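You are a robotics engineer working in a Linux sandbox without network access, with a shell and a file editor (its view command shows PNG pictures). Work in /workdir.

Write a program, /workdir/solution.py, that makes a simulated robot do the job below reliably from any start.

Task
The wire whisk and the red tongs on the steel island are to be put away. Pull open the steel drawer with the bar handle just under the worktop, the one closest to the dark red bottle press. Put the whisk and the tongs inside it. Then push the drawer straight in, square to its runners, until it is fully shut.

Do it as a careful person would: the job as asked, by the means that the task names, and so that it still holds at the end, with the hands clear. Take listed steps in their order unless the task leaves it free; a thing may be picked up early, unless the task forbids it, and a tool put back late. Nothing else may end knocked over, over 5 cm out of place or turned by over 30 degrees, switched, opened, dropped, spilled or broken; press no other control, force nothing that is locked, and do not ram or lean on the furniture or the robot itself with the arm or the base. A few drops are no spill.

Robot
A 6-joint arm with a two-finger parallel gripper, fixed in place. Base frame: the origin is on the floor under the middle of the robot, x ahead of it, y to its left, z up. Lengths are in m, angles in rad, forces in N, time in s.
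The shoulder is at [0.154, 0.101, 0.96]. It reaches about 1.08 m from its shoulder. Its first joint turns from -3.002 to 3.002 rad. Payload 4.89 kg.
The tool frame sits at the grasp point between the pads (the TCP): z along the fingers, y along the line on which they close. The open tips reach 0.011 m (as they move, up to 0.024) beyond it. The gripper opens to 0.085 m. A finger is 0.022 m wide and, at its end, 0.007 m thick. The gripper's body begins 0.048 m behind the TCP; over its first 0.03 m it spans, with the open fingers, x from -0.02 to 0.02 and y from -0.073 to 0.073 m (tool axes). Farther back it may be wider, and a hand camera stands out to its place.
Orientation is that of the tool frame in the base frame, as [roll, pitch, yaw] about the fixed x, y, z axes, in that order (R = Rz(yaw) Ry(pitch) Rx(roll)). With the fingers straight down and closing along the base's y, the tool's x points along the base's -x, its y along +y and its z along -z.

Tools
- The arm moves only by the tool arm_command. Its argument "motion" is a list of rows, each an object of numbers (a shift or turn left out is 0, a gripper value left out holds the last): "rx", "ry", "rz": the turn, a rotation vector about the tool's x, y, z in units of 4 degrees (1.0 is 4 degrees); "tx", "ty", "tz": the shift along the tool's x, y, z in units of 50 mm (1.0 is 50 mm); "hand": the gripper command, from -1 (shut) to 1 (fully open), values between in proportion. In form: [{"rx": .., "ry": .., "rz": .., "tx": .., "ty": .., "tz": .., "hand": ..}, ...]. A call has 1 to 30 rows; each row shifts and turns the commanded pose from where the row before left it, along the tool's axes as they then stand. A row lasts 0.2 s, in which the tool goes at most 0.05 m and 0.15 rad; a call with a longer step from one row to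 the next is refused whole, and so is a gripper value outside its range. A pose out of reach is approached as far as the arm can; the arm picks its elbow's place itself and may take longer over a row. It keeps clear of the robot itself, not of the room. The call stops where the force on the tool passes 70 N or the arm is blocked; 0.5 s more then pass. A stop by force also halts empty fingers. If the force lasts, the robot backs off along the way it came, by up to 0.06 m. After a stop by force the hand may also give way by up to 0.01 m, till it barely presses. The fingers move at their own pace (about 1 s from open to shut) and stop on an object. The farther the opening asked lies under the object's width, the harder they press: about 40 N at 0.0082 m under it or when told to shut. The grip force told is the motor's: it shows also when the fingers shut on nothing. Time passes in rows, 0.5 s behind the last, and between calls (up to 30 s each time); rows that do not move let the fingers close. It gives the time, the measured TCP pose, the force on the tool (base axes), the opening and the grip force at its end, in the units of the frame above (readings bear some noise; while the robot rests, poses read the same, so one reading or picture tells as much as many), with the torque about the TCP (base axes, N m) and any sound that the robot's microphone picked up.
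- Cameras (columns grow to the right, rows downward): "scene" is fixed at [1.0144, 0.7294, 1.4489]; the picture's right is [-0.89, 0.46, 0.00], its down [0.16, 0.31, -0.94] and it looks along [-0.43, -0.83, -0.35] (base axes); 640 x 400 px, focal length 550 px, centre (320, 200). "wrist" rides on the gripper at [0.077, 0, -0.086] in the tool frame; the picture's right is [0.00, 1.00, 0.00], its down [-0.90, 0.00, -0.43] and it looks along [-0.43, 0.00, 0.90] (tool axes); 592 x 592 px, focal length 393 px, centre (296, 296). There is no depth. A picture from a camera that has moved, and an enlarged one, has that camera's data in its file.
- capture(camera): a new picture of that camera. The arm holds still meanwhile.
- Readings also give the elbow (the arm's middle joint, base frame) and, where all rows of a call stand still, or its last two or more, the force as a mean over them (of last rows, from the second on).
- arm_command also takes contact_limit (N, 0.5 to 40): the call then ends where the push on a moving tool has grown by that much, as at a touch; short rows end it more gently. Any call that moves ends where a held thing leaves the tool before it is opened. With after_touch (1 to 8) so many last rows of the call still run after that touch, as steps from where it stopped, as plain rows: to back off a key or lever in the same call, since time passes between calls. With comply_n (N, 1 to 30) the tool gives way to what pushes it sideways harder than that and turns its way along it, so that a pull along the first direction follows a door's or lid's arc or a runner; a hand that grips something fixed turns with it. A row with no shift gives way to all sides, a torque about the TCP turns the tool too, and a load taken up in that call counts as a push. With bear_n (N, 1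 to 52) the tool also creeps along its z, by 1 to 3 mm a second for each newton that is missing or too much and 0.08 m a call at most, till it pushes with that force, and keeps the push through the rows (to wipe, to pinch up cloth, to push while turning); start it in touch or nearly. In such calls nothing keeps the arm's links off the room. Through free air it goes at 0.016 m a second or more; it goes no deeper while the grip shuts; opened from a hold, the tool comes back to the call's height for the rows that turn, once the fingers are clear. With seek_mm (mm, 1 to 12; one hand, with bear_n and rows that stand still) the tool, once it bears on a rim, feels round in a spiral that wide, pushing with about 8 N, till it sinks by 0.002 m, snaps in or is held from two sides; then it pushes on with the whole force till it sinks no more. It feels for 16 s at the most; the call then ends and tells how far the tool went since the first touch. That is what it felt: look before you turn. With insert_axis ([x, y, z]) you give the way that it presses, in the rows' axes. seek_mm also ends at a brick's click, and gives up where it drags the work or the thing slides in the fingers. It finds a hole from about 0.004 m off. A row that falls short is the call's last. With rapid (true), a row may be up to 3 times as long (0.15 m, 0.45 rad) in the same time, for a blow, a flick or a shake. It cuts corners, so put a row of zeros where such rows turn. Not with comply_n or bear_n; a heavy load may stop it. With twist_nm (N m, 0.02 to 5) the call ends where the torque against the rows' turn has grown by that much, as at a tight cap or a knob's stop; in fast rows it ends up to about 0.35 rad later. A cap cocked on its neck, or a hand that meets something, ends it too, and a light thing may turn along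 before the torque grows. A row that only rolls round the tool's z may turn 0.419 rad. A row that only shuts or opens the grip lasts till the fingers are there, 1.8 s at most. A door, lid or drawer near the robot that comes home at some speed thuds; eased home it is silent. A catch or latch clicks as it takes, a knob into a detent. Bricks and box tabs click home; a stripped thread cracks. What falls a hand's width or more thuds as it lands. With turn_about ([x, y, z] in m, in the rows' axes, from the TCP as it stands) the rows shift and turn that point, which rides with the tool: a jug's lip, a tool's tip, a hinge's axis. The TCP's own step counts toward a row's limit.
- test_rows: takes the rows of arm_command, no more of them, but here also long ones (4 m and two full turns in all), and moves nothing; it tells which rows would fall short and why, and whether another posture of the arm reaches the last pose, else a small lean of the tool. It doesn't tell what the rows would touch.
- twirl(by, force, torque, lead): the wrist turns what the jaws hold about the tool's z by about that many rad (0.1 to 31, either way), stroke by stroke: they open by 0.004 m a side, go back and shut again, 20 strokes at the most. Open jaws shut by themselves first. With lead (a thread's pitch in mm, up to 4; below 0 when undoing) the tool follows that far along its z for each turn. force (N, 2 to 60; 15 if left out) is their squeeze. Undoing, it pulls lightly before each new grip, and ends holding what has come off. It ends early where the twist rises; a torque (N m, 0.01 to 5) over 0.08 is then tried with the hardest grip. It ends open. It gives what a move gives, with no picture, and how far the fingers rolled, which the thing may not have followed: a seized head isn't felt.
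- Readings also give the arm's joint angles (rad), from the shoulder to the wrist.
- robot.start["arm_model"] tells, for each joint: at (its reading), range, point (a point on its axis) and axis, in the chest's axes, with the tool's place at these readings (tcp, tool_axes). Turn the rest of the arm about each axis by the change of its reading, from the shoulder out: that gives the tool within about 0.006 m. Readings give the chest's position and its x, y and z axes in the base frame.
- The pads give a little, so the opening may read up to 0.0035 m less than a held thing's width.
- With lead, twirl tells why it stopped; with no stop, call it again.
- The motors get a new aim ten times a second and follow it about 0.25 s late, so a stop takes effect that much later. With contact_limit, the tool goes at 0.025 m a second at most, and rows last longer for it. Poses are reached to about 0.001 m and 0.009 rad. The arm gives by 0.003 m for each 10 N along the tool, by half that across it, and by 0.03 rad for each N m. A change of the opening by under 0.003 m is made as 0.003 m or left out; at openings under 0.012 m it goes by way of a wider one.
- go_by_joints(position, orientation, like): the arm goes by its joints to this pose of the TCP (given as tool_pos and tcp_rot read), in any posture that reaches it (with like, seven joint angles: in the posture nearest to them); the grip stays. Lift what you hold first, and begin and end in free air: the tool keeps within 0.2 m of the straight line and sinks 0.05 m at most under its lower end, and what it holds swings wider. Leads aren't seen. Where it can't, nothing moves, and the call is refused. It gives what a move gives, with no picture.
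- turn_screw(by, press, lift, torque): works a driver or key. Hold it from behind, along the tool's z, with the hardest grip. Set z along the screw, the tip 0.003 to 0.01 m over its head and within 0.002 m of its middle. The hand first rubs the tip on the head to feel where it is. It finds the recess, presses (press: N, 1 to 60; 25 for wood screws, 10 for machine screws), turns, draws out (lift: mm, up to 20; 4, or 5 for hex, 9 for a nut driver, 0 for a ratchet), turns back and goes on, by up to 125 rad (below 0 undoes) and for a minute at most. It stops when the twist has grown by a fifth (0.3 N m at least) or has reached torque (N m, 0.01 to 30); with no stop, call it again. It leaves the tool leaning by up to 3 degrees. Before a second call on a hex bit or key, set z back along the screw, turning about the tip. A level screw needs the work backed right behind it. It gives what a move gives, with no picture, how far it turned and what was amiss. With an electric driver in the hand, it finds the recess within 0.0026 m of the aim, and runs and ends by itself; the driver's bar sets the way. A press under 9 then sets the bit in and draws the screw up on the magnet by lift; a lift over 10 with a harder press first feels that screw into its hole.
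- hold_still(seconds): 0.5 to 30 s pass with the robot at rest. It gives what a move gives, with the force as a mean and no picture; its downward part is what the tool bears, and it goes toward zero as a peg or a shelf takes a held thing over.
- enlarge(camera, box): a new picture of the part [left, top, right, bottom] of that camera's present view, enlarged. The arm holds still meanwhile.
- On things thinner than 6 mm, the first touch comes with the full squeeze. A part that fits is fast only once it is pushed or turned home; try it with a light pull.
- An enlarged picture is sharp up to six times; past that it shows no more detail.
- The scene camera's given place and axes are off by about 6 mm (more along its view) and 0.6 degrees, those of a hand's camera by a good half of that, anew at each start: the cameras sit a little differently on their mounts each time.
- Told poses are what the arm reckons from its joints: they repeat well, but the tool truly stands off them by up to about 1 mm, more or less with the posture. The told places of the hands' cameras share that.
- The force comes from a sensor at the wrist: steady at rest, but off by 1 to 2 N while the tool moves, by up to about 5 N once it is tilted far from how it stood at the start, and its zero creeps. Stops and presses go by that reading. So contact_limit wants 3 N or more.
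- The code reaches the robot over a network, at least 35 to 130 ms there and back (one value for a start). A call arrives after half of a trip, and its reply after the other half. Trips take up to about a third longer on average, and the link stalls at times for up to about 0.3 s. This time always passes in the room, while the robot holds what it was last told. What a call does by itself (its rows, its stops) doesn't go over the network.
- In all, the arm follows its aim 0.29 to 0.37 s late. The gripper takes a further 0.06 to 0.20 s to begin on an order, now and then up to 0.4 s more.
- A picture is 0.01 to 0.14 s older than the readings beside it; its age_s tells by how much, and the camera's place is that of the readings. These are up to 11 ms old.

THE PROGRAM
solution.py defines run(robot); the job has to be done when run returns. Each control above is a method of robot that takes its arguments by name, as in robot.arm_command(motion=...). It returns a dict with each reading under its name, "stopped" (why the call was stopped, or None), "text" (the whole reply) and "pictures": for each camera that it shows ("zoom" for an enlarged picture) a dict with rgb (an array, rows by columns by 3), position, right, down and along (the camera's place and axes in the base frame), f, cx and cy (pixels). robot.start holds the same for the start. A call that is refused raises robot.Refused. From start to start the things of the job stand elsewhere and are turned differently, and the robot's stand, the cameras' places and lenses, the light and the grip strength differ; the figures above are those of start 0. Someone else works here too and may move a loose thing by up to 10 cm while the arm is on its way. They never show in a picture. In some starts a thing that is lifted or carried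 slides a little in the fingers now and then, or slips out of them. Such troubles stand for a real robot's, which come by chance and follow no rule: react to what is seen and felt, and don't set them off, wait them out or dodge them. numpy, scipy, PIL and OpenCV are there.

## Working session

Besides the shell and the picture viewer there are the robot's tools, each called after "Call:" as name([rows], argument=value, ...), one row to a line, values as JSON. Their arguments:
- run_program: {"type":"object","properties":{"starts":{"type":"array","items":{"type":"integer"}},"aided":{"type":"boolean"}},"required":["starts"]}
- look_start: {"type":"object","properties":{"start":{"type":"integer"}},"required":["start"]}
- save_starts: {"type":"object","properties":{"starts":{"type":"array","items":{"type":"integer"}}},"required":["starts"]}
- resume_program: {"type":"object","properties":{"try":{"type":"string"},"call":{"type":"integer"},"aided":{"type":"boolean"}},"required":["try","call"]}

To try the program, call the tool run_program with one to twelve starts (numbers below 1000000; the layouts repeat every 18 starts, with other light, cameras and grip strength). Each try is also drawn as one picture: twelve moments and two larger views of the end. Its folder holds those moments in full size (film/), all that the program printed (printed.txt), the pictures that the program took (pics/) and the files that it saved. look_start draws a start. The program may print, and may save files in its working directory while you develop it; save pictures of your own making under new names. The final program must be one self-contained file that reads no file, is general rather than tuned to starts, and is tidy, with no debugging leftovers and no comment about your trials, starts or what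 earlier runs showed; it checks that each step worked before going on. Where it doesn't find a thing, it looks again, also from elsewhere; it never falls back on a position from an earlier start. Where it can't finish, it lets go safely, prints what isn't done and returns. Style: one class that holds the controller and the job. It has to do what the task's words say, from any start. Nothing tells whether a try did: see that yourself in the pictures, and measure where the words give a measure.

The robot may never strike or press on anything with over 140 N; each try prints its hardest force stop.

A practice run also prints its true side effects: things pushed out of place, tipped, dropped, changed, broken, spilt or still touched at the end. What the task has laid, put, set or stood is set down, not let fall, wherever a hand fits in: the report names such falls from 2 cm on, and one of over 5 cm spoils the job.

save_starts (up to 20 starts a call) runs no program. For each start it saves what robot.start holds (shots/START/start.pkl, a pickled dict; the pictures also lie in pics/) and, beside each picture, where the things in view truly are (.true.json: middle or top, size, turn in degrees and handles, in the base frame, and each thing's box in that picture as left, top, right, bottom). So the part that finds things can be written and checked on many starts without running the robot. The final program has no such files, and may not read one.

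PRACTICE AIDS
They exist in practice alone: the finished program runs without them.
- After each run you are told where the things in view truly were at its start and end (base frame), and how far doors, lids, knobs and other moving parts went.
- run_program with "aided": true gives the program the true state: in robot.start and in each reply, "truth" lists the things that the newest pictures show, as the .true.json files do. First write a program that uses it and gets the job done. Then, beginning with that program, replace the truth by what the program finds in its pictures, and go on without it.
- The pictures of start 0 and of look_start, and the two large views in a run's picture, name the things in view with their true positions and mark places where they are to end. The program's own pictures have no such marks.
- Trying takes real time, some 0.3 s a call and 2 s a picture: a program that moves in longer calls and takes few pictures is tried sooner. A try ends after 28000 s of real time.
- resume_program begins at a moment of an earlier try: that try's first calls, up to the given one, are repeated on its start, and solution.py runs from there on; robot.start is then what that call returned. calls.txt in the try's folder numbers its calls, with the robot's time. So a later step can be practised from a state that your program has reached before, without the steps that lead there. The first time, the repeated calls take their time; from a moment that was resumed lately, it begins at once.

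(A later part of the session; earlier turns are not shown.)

```bash
cd /workdir && sed -n 420,780p dev/main.py
```

```text
    return climb(lambda poses: match(views, shape, poses), pose, steps)


def search(views, shape, low, high, cell=0.0025):
    """The best pose and match of a shape whose balance point is on the level rectangle from low to high."""
    points, weights = shape.pattern
    points = points - shape.balance * ALONG
    half = int(np.linalg.norm(points[:, :2], axis=1).max() / cell) + 2
    xs, ys = (np.arange(low[i] - half * cell, high[i] + half * cell, cell) for i in (0, 1))
    plane = grid(xs, ys, [low[2]]).reshape(len(xs), len(ys), 3)
    height = np.average(points[:, 2], weights=np.abs(weights))
    image = cv2.GaussianBlur(read(views, shape.feature, plane + height * UP).astype(np.float32), (0, 0), 0.8)
    inner = np.s_[half:-half, half:-half]
    found = []
    for yaw in np.radians(np.arange(0, 360, 3)):
        kernel = np.zeros((2 * half + 1, 2 * half + 1), np.float32)
        cells = np.rint(points @ yawed(yaw).T / cell).astype(int) + half
        np.add.at(kernel, (cells[:, 0], cells[:, 1]), weights)
        scores = cv2.filter2D(image, -1, kernel)[inner]
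        at = np.unravel_index(scores.argmax(), scores.shape)
        found.append((scores[at], np.r_[plane[inner][at] - shape.balance * yawed(yaw)[:, 0], yaw]))
    found.sort(key=lambda entry: -entry[0])
    return max((refine(views, shape, pose) for _, pose in found[:3]), key=lambda fit: fit[1])


def find_column(view):
    """Roughly where a dark red column stands on the worktop."""
    feet = grid(np.arange(-0.3, 1.3, 0.008), np.arange(-1.2, 1.2, 0.008), [0.0])
    feet = feet[np.hypot(feet[:, 0], feet[:, 1]) < 1.3]
    post = np.outer([0.02, 0.04, 0.06, 0.08, 0.15, 0.17, 0.19, 0.21, 0.23], UP)
    side = 0.04 * view.axes[0]
    points, weights = pattern((post, 1.0), (np.vstack([post + side, post - side]), -1.0),
                              (np.array([side, -side]) + 0.008 * UP, 0.3),
                              (np.outer([-0.06, -0.08], UP), -0.3))
    return feet[(read([view], "maroon", feet[:, None] + points) @ weights).argmax()]


def find_bottles(views, low, high):
    """The poses of the green bottles that stand on the rectangle from low to high."""
    poses = grid(np.arange(low[0], high[0], 0.008), np.arange(low[1], high[1], 0.008), [0.0], [0.0])
    scores = match(views, BOTTLE, poses)
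    bottles = []
    while scores.max() > 0.55:
        pose = poses[scores.argmax()]
        scores[np.linalg.norm(poses - pose, axis=1) < 0.06] = 0
        pose, _ = refine(views, BOTTLE, pose, (0.003, 0.003, 0, 0))
        if all(np.linalg.norm(pose - other) > 0.055 for other in bottles):
            bottles.append(pose)
    return np.reshape(bottles, (-1, 4))


def find_clutter(views, low, high):
    """Points on top of the low yellow things in the box from low to high."""
    points = grid(np.arange(low[0], high[0], 0.004), np.arange(low[1], high[1], 0.004), [(low[2] + high[2]) / 2])
    points = points[read(views, "yellow", points) > 0.7]
    return np.vstack([points, points + (high[2] - low[2]) / 2 * UP])


def camera_offset(views):
    """How far the hand camera sits from its told place, from the open fingers' edges."""
    edges = ramp(np.min([view.maps["edge"] for view in views], 0), 0.0, 0.05)
    edges = cv2.GaussianBlur(edges, (0, 0), 1.0)
    y = FULL_OPENING / 2
    outline = mirrored(np.vstack([line((0.011, y + 0.0013, -0.0265), (0.011, y + 0.0013, 0.008), 16),
                                  line((0.011, y + 0.007, -0.0265), (0.011, y + 0.007, -0.004), 10),
                                  line((-0.011, y, -0.0265), (-0.011, y, 0.006), 20),
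                                  line((0.011, y + 0.0013, -0.0265), (0.011, y + 0.007, -0.0265), 6)]))
    view = views[-1]

    def score(offsets):
        points = (outline - offsets[:, None]) @ attitude(view.tool).T + view.tool[:3]
        return lookup(edges, project(view, points)).mean(1)

    span = np.arange(-0.012, 0.0121, 0.0008)
    offsets = grid(span, span, 1.3 * span)
    offset, quality = climb(score, offsets[score(offsets).argmax()], [0.0005] * 3)
    return offset if quality > 0.6 else np.zeros(3)


# ---------------------------------------------------------------- the controller and the job

class PutAway:
    """Opens the drawer, lays the whisk and the tongs in it and shuts it."""

    def __init__(self, robot):
        self.robot = robot
        self.state = robot.start
        self.random = np.random.default_rng(0)
        self.frame = np.array([0.0, 0.0, WORKTOP_HEIGHT, 0.0])
        self.camera_offset = np.zeros(3)
        self.first_look = None
        self.edge = np.inf
        self.bar = self.shut_bar = self.shut_grip = None
        self.runner = OUT
        self.obstacles = {"bottles": np.empty((0, 3)), "clutter": np.empty((0, 3))}
        self.left = {thing.name: thing for thing in (WHISK, TONGS)}
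        self.lies_at = {}
        self.alarms = dict.fromkeys(self.left, 0)
        self.load = None
        self.way_out = None

    # ------------------------------------------------------------ readings

    def local(self, point):
        return (np.array(point) - self.frame[:3]) @ yawed(self.frame[3])

    @property
    def shoulder(self):
        first_joint = self.robot.start["arm_model"]["point"][0]
        return self.local(np.add(self.robot.start["chest position"], first_joint))

    @property
    def floor(self):
        return self.bar[2] + DRAWER_FLOOR

    def pose_in(self, reply):
        axes = yawed(-self.frame[3]) @ Rotation.from_euler("xyz", reply["tcp_rot"]).as_matrix()
        return self.unwound(tool_pose(self.local(reply["tool_pos"]), axes))

    @property
    def pose(self):
        return self.pose_in(self.state)

    @property
    def opening(self):
        return self.state["gripper_width"]

    def unwound(self, poses):
        """The same tool poses with yaws that change evenly with the last joint."""
        flat = poses.reshape(-1, 6).copy()
        joints, _ = arm_posture(flat[:, :3], attitude(flat), self.shoulder)
        flat[:, 3] += 2 * np.pi * np.round((np.pi + joints[:, 0] - joints[:, 4] - flat[:, 3]) / (2 * np.pi))
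        return flat.reshape(poses.shape)

    def snap(self):
        """The latest readings with a new picture of the hand camera."""
        return {**self.state, "pictures": self.robot.capture(camera="wrist")["pictures"]}

    def view(self, reply, camera="wrist", scale=1.0):
        """A reply's picture with its camera's place, and a mask of what the fingers leave free."""
        def scaled(image):
            return cv2.resize(image, None, fx=scale, fy=scale, interpolation=cv2.INTER_AREA)

        picture, tool = reply["pictures"][camera], self.pose_in(reply)
        eye, seen = self.local(picture["position"]), np.ones(picture["rgb"].shape[:2], np.float32)
        if camera == "wrist":
            eye += attitude(tool) @ self.camera_offset
            middle, gap = int(picture["cx"]), max(int(4 * picture["f"] * reply["gripper_width"]) - 8, 0)
            seen[335:] = 0
            seen[335:530, middle - gap:middle + gap] = 1
        return SimpleNamespace(
            maps=feature_maps(scaled(picture["rgb"])), seen=scaled(seen), eye=eye, tool=tool,
            axes=np.array([picture["right"], picture["down"], picture["along"]]) @ yawed(self.frame[3]),
            f=scale * picture["f"], centre=scale * np.array([picture["cx"], picture["cy"]]) - 0.5)

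    # ------------------------------------------------------------ planning

    def scene(self, *without):
        """Search trees of the obstacles, and of the plan view of the worktop's loose things."""
        def tree(points):
            return cKDTree(points, balanced_tree=False, compact_nodes=False)

        clouds = [cloud for name, cloud in self.obstacles.items() if name not in without]
        mast = self.local(MAST + self.robot.start["chest position"])
        loose = np.vstack([self.obstacles["bottles"], self.obstacles["clutter"]])
        return SimpleNamespace(solid=tree(np.vstack([mast, *clouds])), loose=tree(loose[:, :2]))

    def ground(self, points):
        """The height of what lies under these points: the worktop, else the drawer's floor."""
        low = -0.3 if self.bar is None else self.floor
        return np.where((points[..., 1] < self.edge) & (points[..., 2] > -WORKTOP_THICKNESS), 0.0, low)

    def room(self, poses, scene, opening, load=None, landing=False):
        """At each tool pose, the tightest clearance as a share of an ample one.

        When landing, the fingertips and the load may touch what lies under them. Otherwise the
        load has to be where it could slip: over the worktop or the drawer, and over nothing loose.
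        """
        flat = poses.reshape(-1, 6)
        axes = attitude(flat)
        joints, links = arm_posture(flat[:, :3], axes, self.shoulder)
        body = HAND if load is None else np.vstack([HAND, load.balls])
        opening = np.broadcast_to(opening, poses.shape[:-1]).reshape(-1, 1, 1)
        offsets = body[:, [0, 1, 3]] + opening * np.outer(body[:, 2], OUT)
        centres = np.concatenate([links, flat[:, None, :3] + offsets @ np.swapaxes(axes, 1, 2)], 1)
        radii, gaps = np.vstack([np.tile([ARM_RADIUS, ARM_GAP], (links.shape[1], 1)), body[:, 4:]]).T
        heights = centres[..., 2] - self.ground(centres)
        if landing:
            heights[:, gaps < HAND_GAP] = np.inf
        distances = np.minimum(heights, scene.solid.query(centres, eps=0.05, distance_upper_bound=0.1)[0])
        shares = [(distances - radii) / gaps, (joints[:, 1:] - JOINT_RANGES[:, 0]) / JOINT_GAP,
                  (JOINT_RANGES[:, 1] - joints[:, 1:]) / JOINT_GAP,
                  (3.4 - np.abs(np.pi + joints[:, :1] - flat[:, 3:4])) / JOINT_GAP]
        if load is not None and not landing:
            carried = centres[:, -len(load.balls):]
            beside = scene.loose.query(carried[..., :2], distance_upper_bound=0.06)[0]
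            x, y, _ = carried.mean(1).T
            in_drawer = np.minimum(DRAWER_HALF_WIDTH - np.abs(x - self.bar[0]), self.bar[1] + DRAWER_FRONT - y)
            shares += [(beside - load.balls[:, 4]) / LOAD_GAP, np.maximum(in_drawer, self.edge - y)[:, None] / 0.08]
        return np.minimum(np.hstack(shares).min(1), 1.5).reshape(poses.shape[:-1])

    def route(self, start, goal, opening, load=None):
        """The corners of a clear path, or None. A load is kept low."""
        scene, ends = self.scene(load and load.thing.name), np.array([start, goal])
        room_at_ends = self.room(ends, scene, opening, load)

        def lack(poses, wanted):
            """How much room is missing. Near a tight end of the path less is asked for."""
            near_ends = (room_at_ends - 0.15 + 4 * span(poses[..., None, :] - ends)).min(-1)
            return np.maximum(np.minimum(wanted, near_ends) - self.room(poses, scene, opening, load), 0)

        def penalty(poses):
            return 2 * lack(poses, 1.2) + (load is not None) * np.maximum(poses[..., 2] - CARRY_HEIGHT, 0)

        def is_clear(path, wanted):
            return not lack(sweep(path, 0.012, 0.06), wanted).any()

        if is_clear(ends, 0.8):
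            return ends
        path = line(start, goal, 4)
        path[1:-1, 2] = ends[:, 2].max()
        path = polish(path, penalty, 0.06, self.random)
        if is_clear(path, 0.8):
            return path
        for wanted in (0.8, 0.55, LEAST_ROOM):
            def is_free(poses):
                return lack(poses, wanted) == 0

            path = connect(ends, is_free, self.random)
            if path is not None:
                path = prune(path, is_free)
                smooth = polish(path, penalty, 0.012, self.random)
                return smooth if is_clear(smooth, wanted - 0.05) else path
        return None

    def room_between(self, low, high, scene, opening, load=None):
        """For pairs of tool poses, the least room on the straight way from one down to the other."""
        room, opening = np.full(len(low), np.inf), np.broadcast_to(opening, len(low))
        for share in (0.0, 0.5, 1.0, 0.1, 0.2, 0.3, 0.4, 0.65, 0.8):
            live = room > LEAST_ROOM
            poses = (low + share * (high - low))[live]
            room[live] = np.minimum(room[live], self.room(poses, scene, opening[live], load, landing=True))
        return room

    def grasps(self, thing, scene):
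        """The best way to grasp the thing with the hand either way round, the better one first."""
        pose, inside = self.lies_at[thing.name], self.is_in_drawer(thing)
        rolls = np.arange(-35, 36, 7) if inside else np.arange(-20, 21, 5)
        at, flip, roll, pitch, gap, rise = grid(
            thing.holds, [0, np.pi], np.radians(rolls), np.radians(np.arange(-35, 36, 7)),
            [0.005, 0.008, 0.012], [0.002, 0.011]).T
        opening = np.minimum(thing.width(at) + 2 * gap, FULL_OPENING)
        poses = np.c_[placed(np.outer(at, ALONG) + HOLD_HEIGHT * UP, pose), pose[3] + flip, roll, pitch]
        height = rise + np.maximum(finger_drop(poses, opening), finger_drop(poses, 0.02))
        fingers = attitude(poses)[..., 2]
        depth = (HOLD_HEIGHT - height) / fingers[:, 2]
        poses = self.unwound(shifted(poses, -depth[:, None] * fingers))
        ways = backward(poses) if inside else np.tile(UP, (len(poses), 1))
        room = self.room_between(poses, raised(poses, ways, HOVER_HEIGHT), scene, opening)
        cost = (25 * np.abs(at - thing.balance) + 1.5 * np.abs(roll) + 0.5 * np.abs(pitch) - 30 * gap
                + 150 * rise + 0.05 * np.abs(poses[:, 3] - self.pose[3]) - 2 * np.minimum(room, 1.2))
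        ranked = [i for i in np.argsort(cost) if room[i] > LEAST_ROOM]
        for i in ranked[:1] + [i for i in ranked if flip[i] != flip[ranked[0]]][:1]:
            to_hand = attitude(np.r_[0, 0, 0, flip[i], 0, pitch[i]])
            origin = depth[i] * UP - [at[i], 0, HOLD_HEIGHT] @ to_hand
            x, y, z = (origin + thing.carried[:, :3] @ to_hand).T
            yield SimpleNamespace(
                thing=thing, grasp=poses[i], way=ways[i], origin=origin, flip=flip[i],
                opening=opening[i], width=sum(thing.squeezed) / 2, released=thing.width(at[i]) + 0.01,
                balls=np.c_[x, y, np.zeros_like(x), z, thing.carried[:, 3], np.full_like(x, LOAD_GAP)])

    def resting(self, load, poses):
        """How the load lies in the drawer when it is let go at these tool poses."""
        rest = poses[..., :4] - [0, 0, 0, load.flip]
        rest[..., :3] += attitude(poses) @ load.origin
        rest[..., 2] = self.floor
        return rest

    def free_place(self, load, scene):
        """The tool pose that lays the load across a free part of the drawer's floor, or None.

        The first thing goes as far back as it can, to leave room for the second.
        """
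        side, y, yaw, roll = grid([-0.02, 0, 0.02], np.arange(self.edge - 0.04, self.bar[1] - 0.08, 0.005),
                                  np.radians([-6, 0, 6, 174, 180, 186]), np.radians(np.arange(-35, 36, 7))).T
        poses = np.c_[self.bar[0] + side, y, np.zeros_like(y), yaw, roll, np.full_like(y, load.grasp[5])]
        poses[:, :2] -= (attitude(poses) @ load.balls[:, [0, 1, 3]].mean(0))[:, :2]
        poses[:, 2] = self.floor + 0.002 + finger_drop(poses, load.width)
        poses = self.unwound(poses)
        room = self.room_between(poses, raised(poses, backward(poses), CARRY_HEIGHT), scene, load.released, load)
        live = room > LEAST_ROOM
        if not live.any():
            return None
        cost = (load.thing.roll_cost * np.abs(roll) + 3 * np.abs(side) + 0.5 * np.abs(np.sin(yaw))
                + (15 if len(self.left) > 1 else 1) * y + 0.08 * np.abs(poses[:, 3] - load.grasp[3])
                - 2 * np.minimum(room, 0.8))[live]
        lying = placed(load.thing.solid[::97], self.resting(load, poses[live]))
        cost -= 50 * np.minimum(scene.solid.query(lying, distance_upper_bound=0.02)[0].min(1), 0.015)
        return poses[live][cost.argmin()]

    def plan(self):
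        """Which thing to take next and how, where to lay it and the path between, or None.

        The hand comes close to small, low things only where there is no other way.
        """
        things = [thing for name, thing in self.left.items() if name in self.lies_at]
        for low_things, thing in product([(), ("clutter", "contents")], things):
            scene = self.scene(thing.name, *low_things)
            for load in self.grasps(thing, self.scene(*low_things)):
                lifted = raised(load.grasp, load.way, CARRY_HEIGHT)
                lift = line(shifted(load.grasp, 0.04 * load.way), lifted, 12)
                load.place = self.free_place(load, scene)
                if load.place is None or self.room(lift, scene, load.width, load, landing=True).min() < 0:
                    continue
                above = raised(load.place, backward(load.place), CARRY_HEIGHT)
                load.path = self.route(lifted, above, load.width, load)
                if load.path is not None:
                    return load
        return None

    # ------------------------------------------------------------ motion

    def follow(self, corners, step=0.04, **options):
        """Moves through the corners and tells whether the arm was stopped on the way."""
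        poses = sweep([self.pose, *np.repeat(corners, 2, axis=0)[:-1]], step, max(3.5 * step, 0.05))
        axes = attitude(poses)
        shifts = np.einsum("nij,ni->nj", axes[:-1], np.diff(poses[:, :3], axis=0)) / 0.05
        turns = Rotation.from_matrix(np.swapaxes(axes[:-1], 1, 2) @ axes[1:]).as_rotvec() / np.radians(4)
        rows = [dict(zip(("tx", "ty", "tz", "rx", "ry", "rz"), row)) for row in np.c_[shifts, turns].tolist()]
        for first in range(0, len(rows), 30):
            self.state = self.robot.arm_command(motion=rows[first:first + 30], **options)
            if self.state["stopped"]:
                return True
        return False

    def nudge(self, shift, step=0.04, **options):
        return self.follow([shifted(self.pose, shift)], step, **options)

    def is_at(self, pose, within=0.01):
        miss = self.pose - pose
        return np.linalg.norm(miss[:3]) < within and np.linalg.norm(miss[3:]) < 5 * within

    def go(self, goal):
        """Goes to a pose in free air by a clear path."""
        goal = self.unwound(goal)
        for _ in range(3):
            before = self.pose
            path = self.route(before, goal, self.opening, self.load)
            if path is None:
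                break
            stopped = self.follow(path[1:], 0.04 if self.load is None else 0.025)
            self.check_load()
            if self.is_at(goal):
                return
            if stopped:
                self.nudge(0.03 * unit(before[:3] - self.pose[:3] + 0.01 * UP))
        raise RuntimeError("the arm found no way to where it had to go")

    def grip(self, opening):
        hand = float(np.clip(2 * opening / FULL_OPENING - 1, -1, 1))
        self.state = self.robot.arm_command(motion=[{"hand": hand}])
```

```bash
cd /workdir && sed -n 780,1120p dev/main.py; echo ------; cat dev/debug.py
```

```text
        self.state = self.robot.arm_command(motion=[{"hand": hand}])
        return self.opening

    def check_load(self):
        if self.load is not None and self.opening < 0.5 * self.load.width:
            name, self.load = self.load.thing.name, None
            raise RuntimeError(f"the {name} slipped from the fingers")

    def look(self, eye, target, right=ALONG):
        """Aims the hand camera at the target from the eye, or from a little nearer, and gives its reply."""
        along = unit(np.subtract(target, eye))
        right = unit(right - along * dot(right, along))
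        start = self.view(self.robot.start)
        to_camera = attitude(start.tool).T @ start.axes.T
        axes = np.c_[right, np.cross(along, right), along] @ to_camera.T
        pose = tool_pose(eye - axes @ attitude(start.tool).T @ (start.eye - start.tool[:3]), axes)
        poses = self.unwound(shifted(pose, np.outer([0.0, 0.02, 0.04, 0.06, 0.08], along)))
        self.go(poses[np.minimum(self.room(poses, self.scene(), FULL_OPENING), 0.5).argmax()])
        if self.opening < FULL_OPENING - 0.003:
            self.grip(FULL_OPENING)
        return self.snap()

    def look_at_worktop(self, x):
        return self.look((x, 0.225, 0.39), (x, -0.075, 0.0))

    def look_at_front(self, x, y):
        return self.view(self.look((x, min(y + 0.36, 0.6), 0.12), (x - 0.03, y, -0.16)))

    # ------------------------------------------------------------ finding things

    def find_press(self):
        """Finds the press and takes its frame."""
        self.nudge(max(0.33 - self.pose[2], 0.0) * UP)
        foot = find_column(self.view(self.robot.start, "scene"))
        others = [self.shoulder * [1, 1, 0] + 0.82 * yawed(bearing)[:, 0] for bearing in (0, 0.6, -0.6, 1.1, -1.1)]
        for foot in [foot] + others:
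            ahead = unit((foot - self.shoulder) * [1, 1, 0])
            self.first_look = self.look(foot - 0.38 * ahead + 0.48 * UP, foot, np.cross(UP, ahead))
            plate, quality = search([self.view(self.first_look)], PRESS, foot - [0.3, 0.3, 0], foot + [0.3, 0.3, 0])
            if quality > 0.5:
                break
        else:
            raise RuntimeError("the bottle press cannot be seen")
        if dot(yawed(plate[3])[:, 1], self.shoulder - plate[:3]) < 0:
            plate[3] += np.pi
        self.take_frame(plate)
        self.obstacles["press"] = PRESS.solid
        self.obstacles["unsurveyed"] = block((-0.6, -0.26, 0.0), (0.6, -0.26, 0.2))

    def take_frame(self, pose):
        self.frame = np.r_[placed(pose[:3], self.frame)[0], self.frame[3] + pose[3]]

    def map_worktop(self, views):
        low, high = (-0.45, -0.25, 0.0), (0.55, 0.16, 0.025)
        self.obstacles["bottles"] = placed(BOTTLE.solid, find_bottles(views, low, high)).reshape(-1, 3)
        self.obstacles["clutter"] = find_clutter(views, low, high)

    def find_drawer(self):
        """Measures the press, maps what stands round it and finds the bar of the nearest drawer."""
        replies = [self.first_look, self.look_at_worktop(-0.05), self.look_at_worktop(0.17)]
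        self.camera_offset = np.zeros(3)
        self.camera_offset = camera_offset([self.view(reply) for reply in replies])
        self.take_frame(refine([self.view(reply) for reply in replies], PRESS, np.zeros(4),
                               (0.003, 0.003, 0.003, 0.02))[0])
        views = [self.view(reply) for reply in replies]
        self.map_worktop(views)
        self.edge = 0.25
        poses = grid(np.arange(-0.35, 0.35, 0.006), np.arange(0.15, 0.25, 0.02),
                     np.arange(-0.25, -0.05, 0.005), [0.0])
        for x in (0.15, 0.0, 0.3):
            front = self.look_at_front(x, 0.195)
            bar = poses[match([front], BAR, poses).argmax()]
            sight = bar + np.outer(np.arange(-0.08, 0.08, 0.003), np.r_[unit(bar[:3] - front.eye), 0])
            bar = sight[match([front, *views], BAR, sight).argmax()]
            bar, quality = refine([front, *views], BAR, bar, (0.002, 0.002, 0.002, 0))
            if quality > 0.5:
                self.shut_bar = bar[:3]
                self.note_edge(bar[1] - BAR_TO_EDGE)
                self.note_drawer(self.shut_bar)
                return
        raise RuntimeError("the drawer's bar cannot be seen")

    def sight_bar(self):
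        """Looks how far out the drawer stands."""
        front = self.look_at_front(*self.bar[:2])
        bars = self.shut_bar + np.outer(np.arange(-0.02, 0.36, 0.001), self.runner)
        scores = match([front], BAR, np.c_[bars, np.zeros(len(bars))])
        if scores.max() > 0.4:
            self.note_drawer(bars[scores.argmax()])

    def note_edge(self, y):
        self.edge, apron = y, y - APRON_SETBACK
        self.obstacles["edge"] = np.vstack([block((-0.45, y, -WORKTOP_THICKNESS), (0.7, y, 0.0)),
                                            block((-0.45, apron, APRON_BOTTOM), (0.7, apron, -WORKTOP_THICKNESS))])

    def note_drawer(self, bar):
        self.bar = bar
        self.obstacles["drawer"] = BAR.solid + bar

    def note(self, thing, pose):
        if pose is None:
            self.lies_at.pop(thing.name, None)
            self.obstacles.pop(thing.name, None)
        else:
            self.lies_at[thing.name] = pose
            self.obstacles[thing.name] = placed(thing.solid, pose)

    def is_in_drawer(self, thing):
        return thing.name in self.lies_at and self.lies_at[thing.name][2] < APRON_BOTTOM

    def unseen(self):
        return [thing for name, thing in self.left.items() if name not in self.lies_at]

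    def survey_worktop(self, things, places):
        """Looks at the worktop from these places, maps what stands there and searches it for the things."""
        views = [self.view(self.look_at_worktop(x)) for x in places]
        self.map_worktop(views)
        for thing in things:
            pose, quality = search(views, thing, (-0.35, -0.22, 0.0), (0.45, self.edge - 0.025, 0.0))
            self.note(thing, pose if quality > thing.least_match else None)

    def survey_drawer(self, things=()):
        """Looks into the open drawer, maps what it holds and searches it for the things."""
        views = [self.view(self.look((self.bar[0] + side, self.edge + out, 0.2),
                                     (self.bar[0], self.edge + 0.04, self.floor)))
                 for side, out in ((-0.04, 0.3), (0.04, 0.2))]
        low = self.bar + [0.02 - DRAWER_HALF_WIDTH, DRAWER_BACK + 0.02, DRAWER_FLOOR]
        high = self.bar + [DRAWER_HALF_WIDTH - 0.02, DRAWER_FRONT - 0.015, DRAWER_FLOOR + 0.006]
        self.obstacles["contents"] = find_clutter(views, low, high)
        for thing in things:
            pose, quality = search(views, thing, low, high)
            self.note(thing, pose if quality > thing.least_match else None)

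    def locate(self):
        """Finds the things that are still to be put away, looking farther for any that is missing."""
        self.survey_worktop(self.left.values(), (0.17, -0.05))
        if self.unseen():
            self.survey_drawer(self.unseen())
        if self.unseen():
            self.survey_worktop(self.unseen(), (0.28, 0.07, -0.15))

    def confirm(self, thing):
        """Checks in a new picture from close by that the thing fits best where it was last seen.

        Such a picture shows only a part of it, so each alarm makes the next check more lenient.
        """
        known = self.lies_at[thing.name]
        along, across, turn = grid(np.arange(-0.1, 0.101, 0.005), np.arange(-0.03, 0.031, 0.002),
                                   np.arange(-0.06, 0.061, 0.03)).T
        poses = np.c_[placed(np.c_[along, across - turn * thing.balance, 0 * turn], known), known[3] + turn]
        scores = match([self.view(self.snap(), scale=0.375)], thing, poses)
        in_place = scores[(np.abs(along) < 0.028) & (np.abs(across) < 0.009)].max()
        if in_place + 0.06 * self.alarms[thing.name] < max(0.2, scores.max() - 0.045):
            self.alarms[thing.name] += 1
            raise RuntimeError(f"the {thing.name} is no longer where it was seen")

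    # ------------------------------------------------------------ the drawer

    def take_bar(self):
        """Grips the bar from above and in front. If the fingers miss it, it is looked for again."""
        grasp = self.unwound(np.r_[self.bar, np.pi, np.radians(42), 0.0])
        fingers = attitude(grasp)[:, 2]
        self.go(shifted(grasp, -0.13 * fingers))
        self.grip(0.036)
        self.follow([shifted(grasp, -0.05 * fingers)])
        self.follow([shifted(grasp, -0.002 * fingers)], 0.02, contact_limit=8)
        if not self.is_at(grasp) or abs(self.grip(0.0) - BAR_THICKNESS) > 0.004:
            self.leave_bar()
            if self.shut_grip is None:
                self.find_drawer()
            else:
                self.sight_bar()
            raise RuntimeError("the fingers missed the drawer's bar")

    def leave_bar(self):
        self.grip(0.036)
        self.nudge(-0.13 * attitude(self.pose)[:, 2])

    def open_drawer(self):
        self.take_bar()
        start = self.pose
        if self.shut_grip is None:
            self.shut_grip = start
        self.nudge(0.36 * self.runner, 0.02, comply_n=8, contact_limit=15)
        held = abs(self.opening - BAR_THICKNESS) < 0.004
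        self.note_drawer(self.bar + (self.pose - start)[:3])
        travel = (self.pose - self.shut_grip)[:3]
        self.leave_bar()
        if not held:
            self.sight_bar()
        if not held or travel[1] < 0.29:
            raise RuntimeError("the drawer did not come right out")
        self.runner = unit(travel)

    def shut_drawer(self):
        """Pushes the drawer along its runners, slowly at the end, till it meets its stop."""
        self.take_bar()
        start = self.pose
        way = dot((start - self.shut_grip)[:3], self.runner)
        if not self.nudge(-max(way - 0.008, 0.001) * self.runner, 0.02, comply_n=8, contact_limit=20):
            self.nudge(-0.02 * self.runner, 0.001, contact_limit=10)
        felt = dot((self.pose - self.shut_grip)[:3], self.runner)
        self.note_drawer(self.bar + (self.pose - start)[:3])
        self.leave_bar()
        self.sight_bar()
        if felt > 0.003 or dot(self.bar - self.shut_bar, self.runner) > 0.008:
            raise RuntimeError("the drawer is not fully shut")

    # ------------------------------------------------------------ the things

    def pick(self, load):
        thing, hover = load.thing, raised(load.grasp, load.way, HOVER_HEIGHT)
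        self.grip(load.opening)
        self.go(hover)
        self.way_out = hover
        self.follow([shifted(load.grasp, 0.075 * load.way)])
        self.confirm(thing)
        self.follow([load.grasp], 0.02, contact_limit=5)
        if not self.is_at(load.grasp, 0.006):
            raise RuntimeError(f"the fingers met something on their way down to the {thing.name}")
        self.confirm(thing)
        load.width = self.grip(0.0)
        if not thing.squeezed[0] < load.width < thing.squeezed[1]:
            self.grip(load.opening)
            raise RuntimeError(f"the fingers missed the {thing.name}")
        self.note(thing, None)
        self.load = load
        self.follow([load.path[0]], 0.02)
        self.check_load()
        self.way_out = None

    def lower(self, above, place):
        """Takes the load down from above to its place, and tells whether it rests there.

        If it has tipped in the fingers, one end touches first: the hand then tips to level it.
        """
        back = (above - place)[:3] / (above - place)[2]
        self.way_out = above
        if above[2] - place[2] > 0.16:
            self.follow([shifted(place, 0.16 * back)], 0.025)
        for _ in range(4):
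            self.check_load()
            self.nudge((place[2] - 0.016 - self.pose[2]) * back, 0.02, contact_limit=5)
            self.check_load()
            short = self.pose[2] - place[2]
            if short < 0.02:
                return True
            before = self.state["ft_torque"]
            self.nudge(-0.003 * back)
            twist = np.subtract(self.state["ft_torque"], before) @ yawed(self.frame[3]) @ attitude(self.pose)[:, 1]
            self.nudge(0.005 * back)
            low_end = np.max(np.sign(twist) * self.load.balls[:, 0]) if self.load and abs(twist) > 0.08 else 0
            if not low_end:
                break
            level = self.pose - [0, 0, 0, 0, 0, np.sign(twist) * min(short / low_end, 0.35)]
            if abs(level[5]) > 0.9 or self.follow([level], 0.01, contact_limit=8):
                break
        return False

    def release(self):
        load, pose = self.load, self.pose
        self.nudge((0.001 + max(finger_drop(pose, load.released) - finger_drop(pose, load.width), 0)) * UP)
        self.load = None
        self.grip(load.released)

    def withdraw(self):
        """Takes the hand back out by the way that it went in."""
        if self.way_out is not None:
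            self.follow([self.way_out], 0.03)
            self.way_out = None

    def put_down(self):
        load, thing = self.load, self.load.thing
        self.follow(load.path[1:], 0.025)
        self.check_load()
        if not self.is_at(load.path[-1]):
            self.go(load.path[-1])
        if not self.lower(load.path[-1], load.place):
            raise RuntimeError(f"the {thing.name} did not go down into the drawer")
        self.release()
        self.withdraw()
        self.survey_drawer([thing])
        if not self.is_in_drawer(thing):
            raise RuntimeError(f"the {thing.name} cannot be seen in the drawer")

    def let_go(self):
        """Frees the hand. What it still holds is laid back where it was taken from."""
        self.withdraw()
        if self.load is None:
            return
        try:
            self.go(self.load.path[0])
            self.lower(self.load.path[0], self.load.grasp)
        except RuntimeError:
            if self.load is not None:
                self.way_out = self.pose
                self.nudge(-0.4 * UP, 0.02, contact_limit=6)
        if self.load is not None:
            self.release()
        self.withdraw()

    def fill_drawer(self):
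        if "contents" not in self.obstacles:
            self.survey_drawer()
        while self.left:
            self.locate()
            load = self.plan()
            if load is not None:
                self.pick(load)
                self.put_down()
                del self.left[load.thing.name]
                continue
            self.left = {name: thing for name, thing in self.left.items() if not self.is_in_drawer(thing)}
            if self.left:
                raise RuntimeError(f"the {' and the '.join(self.left)} cannot be seen or reached")

    def run(self):
        steps, troubles = [self.find_press, self.find_drawer, self.open_drawer, self.fill_drawer, self.shut_drawer], 0
        while steps and troubles < MOST_TROUBLES:
            try:
                steps[0]()
                steps.pop(0)
            except (RuntimeError, self.robot.Refused) as trouble:
                print(f"Trouble: {trouble}.")
                troubles += 1
                self.let_go()
        if steps:
            undone = (["open the drawer"] * (self.open_drawer in steps)
                      + [f"put the {name} in the drawer" for name in self.left] + ["shut the drawer"])
            print(f"Not done: {', '.join(undone)}.")
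        else:
            print("Done: the whisk and the tongs are in the drawer, and it is shut.")


def run(robot):
    PutAway(robot).run()
------


# ---- development logging
import pickle as _pk, time as _tm
np.set_printoptions(precision=3, suppress=True, linewidth=200)
_LOG = []
_ME = []
def _log(*a):
    _LOG.append(" ".join(str(x) for x in a))
def _short(x):
    if isinstance(x, SimpleNamespace): return getattr(x, "name", None) or ("%s origin %s open %.3f place %s" % (x.grasp, x.origin, x.opening, getattr(x, "place", "")) if hasattr(x, "balls") else getattr(x, "feature", "view"))
    if isinstance(x, dict): return "reply"
    if isinstance(x, (list, tuple)): return "(" + ", ".join(_short(y) for y in x) + ")"
    if isinstance(x, (float, np.floating)): return "%.4f" % x
    if isinstance(x, np.ndarray) and x.size > 40: return "array"
    return str(x).replace("\n", "")
def _wrap(name):
    f = getattr(PutAway, name)
    def g(self, *a, **k):
        t = _tm.process_time()
        try:
            r = f(self, *a, **k)
        except RuntimeError as e:
            _log(name, "RAISED", e); raise
        st = self.state
        if name == "follow":
            if k or st["stopped"] or not self.is_at(a[0][-1]):
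                _log(" %.0f follow" % st["time"], k, "goal", a[0][-1], "at", self.pose, "w", self.opening, "F", st["force"], (st["stopped"] or "")[:70], st.get("heard", ""))
        elif name == "route":
            ld = a[3]
            if r is None: _log("  route NONE", a[0], a[1])
            elif len(r) > 2: _log("  route", len(r), _short(r[1:-1]) if ld else "", "room %.2f" % self.room(sweep(r, 0.015, 0.06), self.scene(ld and ld.thing.name), a[2], ld).min(), "cpu %.1f" % (_tm.process_time() - t))
        elif name == "sight_bar": _log("  sight_bar", self.bar, self.shut_bar)
        elif name == "grip":
            if a[0] == 0: _log("  grip", r, st["grasp_force"])
        else:
            _log("%.0f" % st["time"], name, _short(a), "->", _short(r), "cpu %.1f" % (_tm.process_time() - t))
        return r
    setattr(PutAway, name, g)
for _n in [n for n in vars(PutAway) if n.startswith(("plan", "lower", "find", "put", "confirm", "sight", "take_bar", "open_", "shut_", "stow", "follow", "route", "grip", "let_go"))]:
    if callable(getattr(PutAway, _n)): _wrap(_n)
_match = match
def match(views, shape, poses):
    r = _match(views, shape, poses)
    if len(views) == 1 and len(poses) in (6355, 380): _log("    match", _short(shape), "%.2f" % r.max(), np.unravel_index(r.argmax(), (41, 31, 5)) - np.array([20, 15, 2]) if len(poses) > 400 else "")
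    return r
def _wrapf(name):
    f = globals()[name]
    def g(views, shape, *a, **k):
        _DEPTH.append(1); r = f(views, shape, *a, **k); _DEPTH.pop()
        if not _DEPTH and shape is not BOTTLE: _log("   ", name, _short(shape), len(views), r[0], "%.2f" % r[1])
        return r
    globals()[name] = g
_DEPTH = []
_wrapf("search"); _wrapf("refine")
class _Spy:
    def __init__(self, robot): self.r = robot; self.start = robot.start; self.Refused = robot.Refused; self.n = 0
    def __getattr__(self, k): return getattr(self.r, k)
    def arm_command(self, **k):
        r = self.r.arm_command(**k)
        if r["stopped"] and "as much as was asked" not in r["stopped"]: _log("   STOP", r["stopped"], r["joint angles"])
        if "heard" in r["text"]: _log("   HEARD", [l for l in r["text"].split("\n") if "heard" in l])
        if len(k["motion"]) == 1 and "hand" in k["motion"][0] and _ME[0].shut_grip is not None and _EXTRA and r["gripper_width"] < 0.08: self.capture(camera="wrist")
        return r
    def capture(self, camera):
        r = self.r.capture(camera=camera); self.n += 1; me = _ME[0]
        _pk.dump(dict(reply=r, frame=me.frame, offset=me.camera_offset, state=me.state, lies=dict(me.lies_at), bar=me.bar, edge=me.edge, load=None if me.load is None else {k: v for k, v in vars(me.load).items() if k != "thing"}), open("cap%02d.pkl" % self.n, "wb"))
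        _log("   cap", self.n, "".join(" TRUE %s %s %s t%s" % (t["name"], me.local(t["centre"]), round((np.radians(t["yaw"]) - me.frame[3]) % 6.2832, 2), t["tilt"]) for t in r.get("truth", []) if t["name"] in ("whisk", "tongs")))
        return r
_EXTRA = False
def run(robot):
    me = PutAway(_Spy(robot)); _ME[:] = [me]
    try:
        me.run()
    finally:
        _log("frame", me.frame)
        open("log.txt", "w").write("\n".join(_LOG) + "\n")
```

```bash
cd /workdir && ls runs | tail -30; for s in 18 26; do d=$(ls -d runs/019*/*$s* 2>/dev/null | head -1); echo $d; done; ls runs/019* | head -30
```

```text
014_start11
014_start12
014_start3
014_start4
014_start7
014_start9
015_start4
016_start4
017_start15
017_start5
018_start10
018_start13
018_start14
018_start15
018_start4
018_start5
018_start6
018_start8
019_start16
019_start17
019_start18
019_start19
019_start20
019_start21
019_start22
019_start23
019_start24
019_start25
019_start26
019_start27
runs/019_start16/cap18.pkl
runs/019_start26/cap26.pkl
runs/019_start16:
calls.txt
cap01.pkl
cap02.pkl
cap03.pkl
cap04.pkl
cap05.pkl
cap06.pkl
cap07.pkl
cap08.pkl
cap09.pkl
cap10.pkl
cap11.pkl
cap12.pkl
cap13.pkl
cap14.pkl
cap15.pkl
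cap16.pkl
cap17.pkl
cap18.pkl
cap19.pkl
film
film.png
log.txt
pics
printed.txt
solution.py

runs/019_start17:
calls.txt
```

```bash
cd /workdir && for s in 18 20 21 23 24 26; do echo "=== $s"; cat runs/019_start$s/printed.txt | cut -c1-200; grep -E "RAISED|search|TRUE" runs/019_start$s/log.txt | sed -n '1,200p' | grep -B2 -A4 RAISED | cut -c1-190 | head -30; done
```

```text
=== 18
Trouble: the whisk slipped from the fingers.
Done: the whisk and the tongs are in the drawer, and it is shut.
=== 20
Trouble: the whisk is no longer where it was seen.
Done: the whisk and the tongs are in the drawer, and it is shut.
    search tongs 2 [ 0.11  -0.144  0.     1.582] 0.73
   cap 9  TRUE whisk [ 0.166 -0.006  0.029] 1.44 t0 TRUE tongs [ 0.093 -0.008  0.017] 1.58 t0
confirm RAISED the whisk is no longer where it was seen
   cap 10  TRUE whisk [ 0.166 -0.006  0.029] 1.44 t0 TRUE tongs [ 0.093 -0.008  0.017] 1.58 t0
   cap 11  TRUE whisk [ 0.166 -0.006  0.029] 1.44 t0 TRUE tongs [ 0.093 -0.008  0.017] 1.58 t0
    search whisk 2 [ 0.167 -0.038  0.     1.436] 0.65
    search tongs 2 [ 0.11  -0.143  0.     1.58 ] 0.76
=== 21
Trouble: the whisk is no longer where it was seen.
Done: the whisk and the tongs are in the drawer, and it is shut.
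   cap 9  TRUE whisk [0.195 0.04  0.025] 1.71 t0 TRUE tongs [ 0.097 -0.011  0.013] 1.57 t0
   cap 10  TRUE whisk [0.195 0.04  0.025] 1.71 t0 TRUE tongs [ 0.097 -0.011  0.013] 1.57 t0
confirm RAISED the whisk is no longer where it was seen
   cap 11  TRUE whisk [0.195 0.04  0.025] 1.71 t0 TRUE tongs [ 0.097 -0.011  0.013] 1.57 t0
   cap 12  TRUE whisk [0.195 0.04  0.025] 1.71 t0 TRUE tongs [ 0.097 -0.011  0.013] 1.57 t0
    search whisk 2 [0.201 0.018 0.    1.744] 0.69
    search tongs 2 [ 0.11  -0.144  0.     1.57 ] 0.87
=== 23
Trouble: the tongs is no longer where it was seen.
Done: the whisk and the tongs are in the drawer, and it is shut.
   cap 15  TRUE whisk [ 0.155  0.167 -0.176] 6.24 t0 TRUE tongs [ 0.097 -0.011  0.013] 1.56 t0
   cap 16  TRUE whisk [ 0.155  0.167 -0.176] 6.24 t0 TRUE tongs [ 0.187 -0.008  0.013] 2.16 t0
confirm RAISED the tongs is no longer where it was seen
   cap 17  TRUE whisk [ 0.155  0.167 -0.176] 6.24 t0 TRUE tongs [ 0.187 -0.008  0.013] 2.16 t0
   cap 18  TRUE whisk [ 0.155  0.167 -0.176] 6.24 t0 TRUE tongs [ 0.187 -0.008  0.013] 2.16 t0
    search tongs 2 [ 0.273 -0.111  0.     2.163] 0.54
   cap 19  TRUE whisk [ 0.155  0.167 -0.176] 6.24 t0 TRUE tongs [ 0.187 -0.008  0.013] 2.16 t0
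=== 24
Trouble: the tongs is no longer where it was seen.
Done: the whisk and the tongs are in the drawer, and it is shut.
   cap 15  TRUE whisk [ 0.16   0.165 -0.173] 6.17 t0 TRUE tongs [ 0.095 -0.011  0.016] 1.56 t0
   cap 16  TRUE whisk [ 0.16   0.165 -0.173] 6.17 t0 TRUE tongs [ 0.186 -0.004  0.016] 2.16 t0
confirm RAISED the tongs is no longer where it was seen
   cap 17  TRUE whisk [ 0.16   0.165 -0.173] 6.17 t0 TRUE tongs [ 0.186 -0.004  0.016] 2.16 t0
   cap 18  TRUE whisk [ 0.16   0.165 -0.173] 6.17 t0 TRUE tongs [ 0.186 -0.004  0.016] 2.16 t0
    search tongs 2 [ 0.274 -0.109  0.     2.159] 0.87
   cap 19  TRUE whisk [ 0.16   0.165 -0.173] 6.17 t0 TRUE tongs [ 0.186 -0.004  0.016] 2.16 t0
=== 26
Trouble: the whisk is no longer where it was seen.
Trouble: the whisk slipped from the fingers.
Done: the whisk and the tongs are in the drawer, and it is shut.
    search tongs 2 [ 0.11  -0.144  0.     1.566] 0.85
   cap 9  TRUE whisk [ 0.204 -0.029  0.029] 1.6 t0 TRUE tongs [ 0.097 -0.014  0.017] 1.56 t0
confirm RAISED the whisk is no longer where it was seen
   cap 10  TRUE whisk [ 0.204 -0.029  0.029] 1.6 t0 TRUE tongs [ 0.097 -0.014  0.017] 1.56 t0
   cap 11  TRUE whisk [ 0.204 -0.029  0.029] 1.6 t0 TRUE tongs [ 0.097 -0.014  0.017] 1.56 t0
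    search whisk 2 [ 0.206 -0.057  0.     1.585] 0.69
    search tongs 2 [ 0.111 -0.144  0.     1.567] 0.86
```

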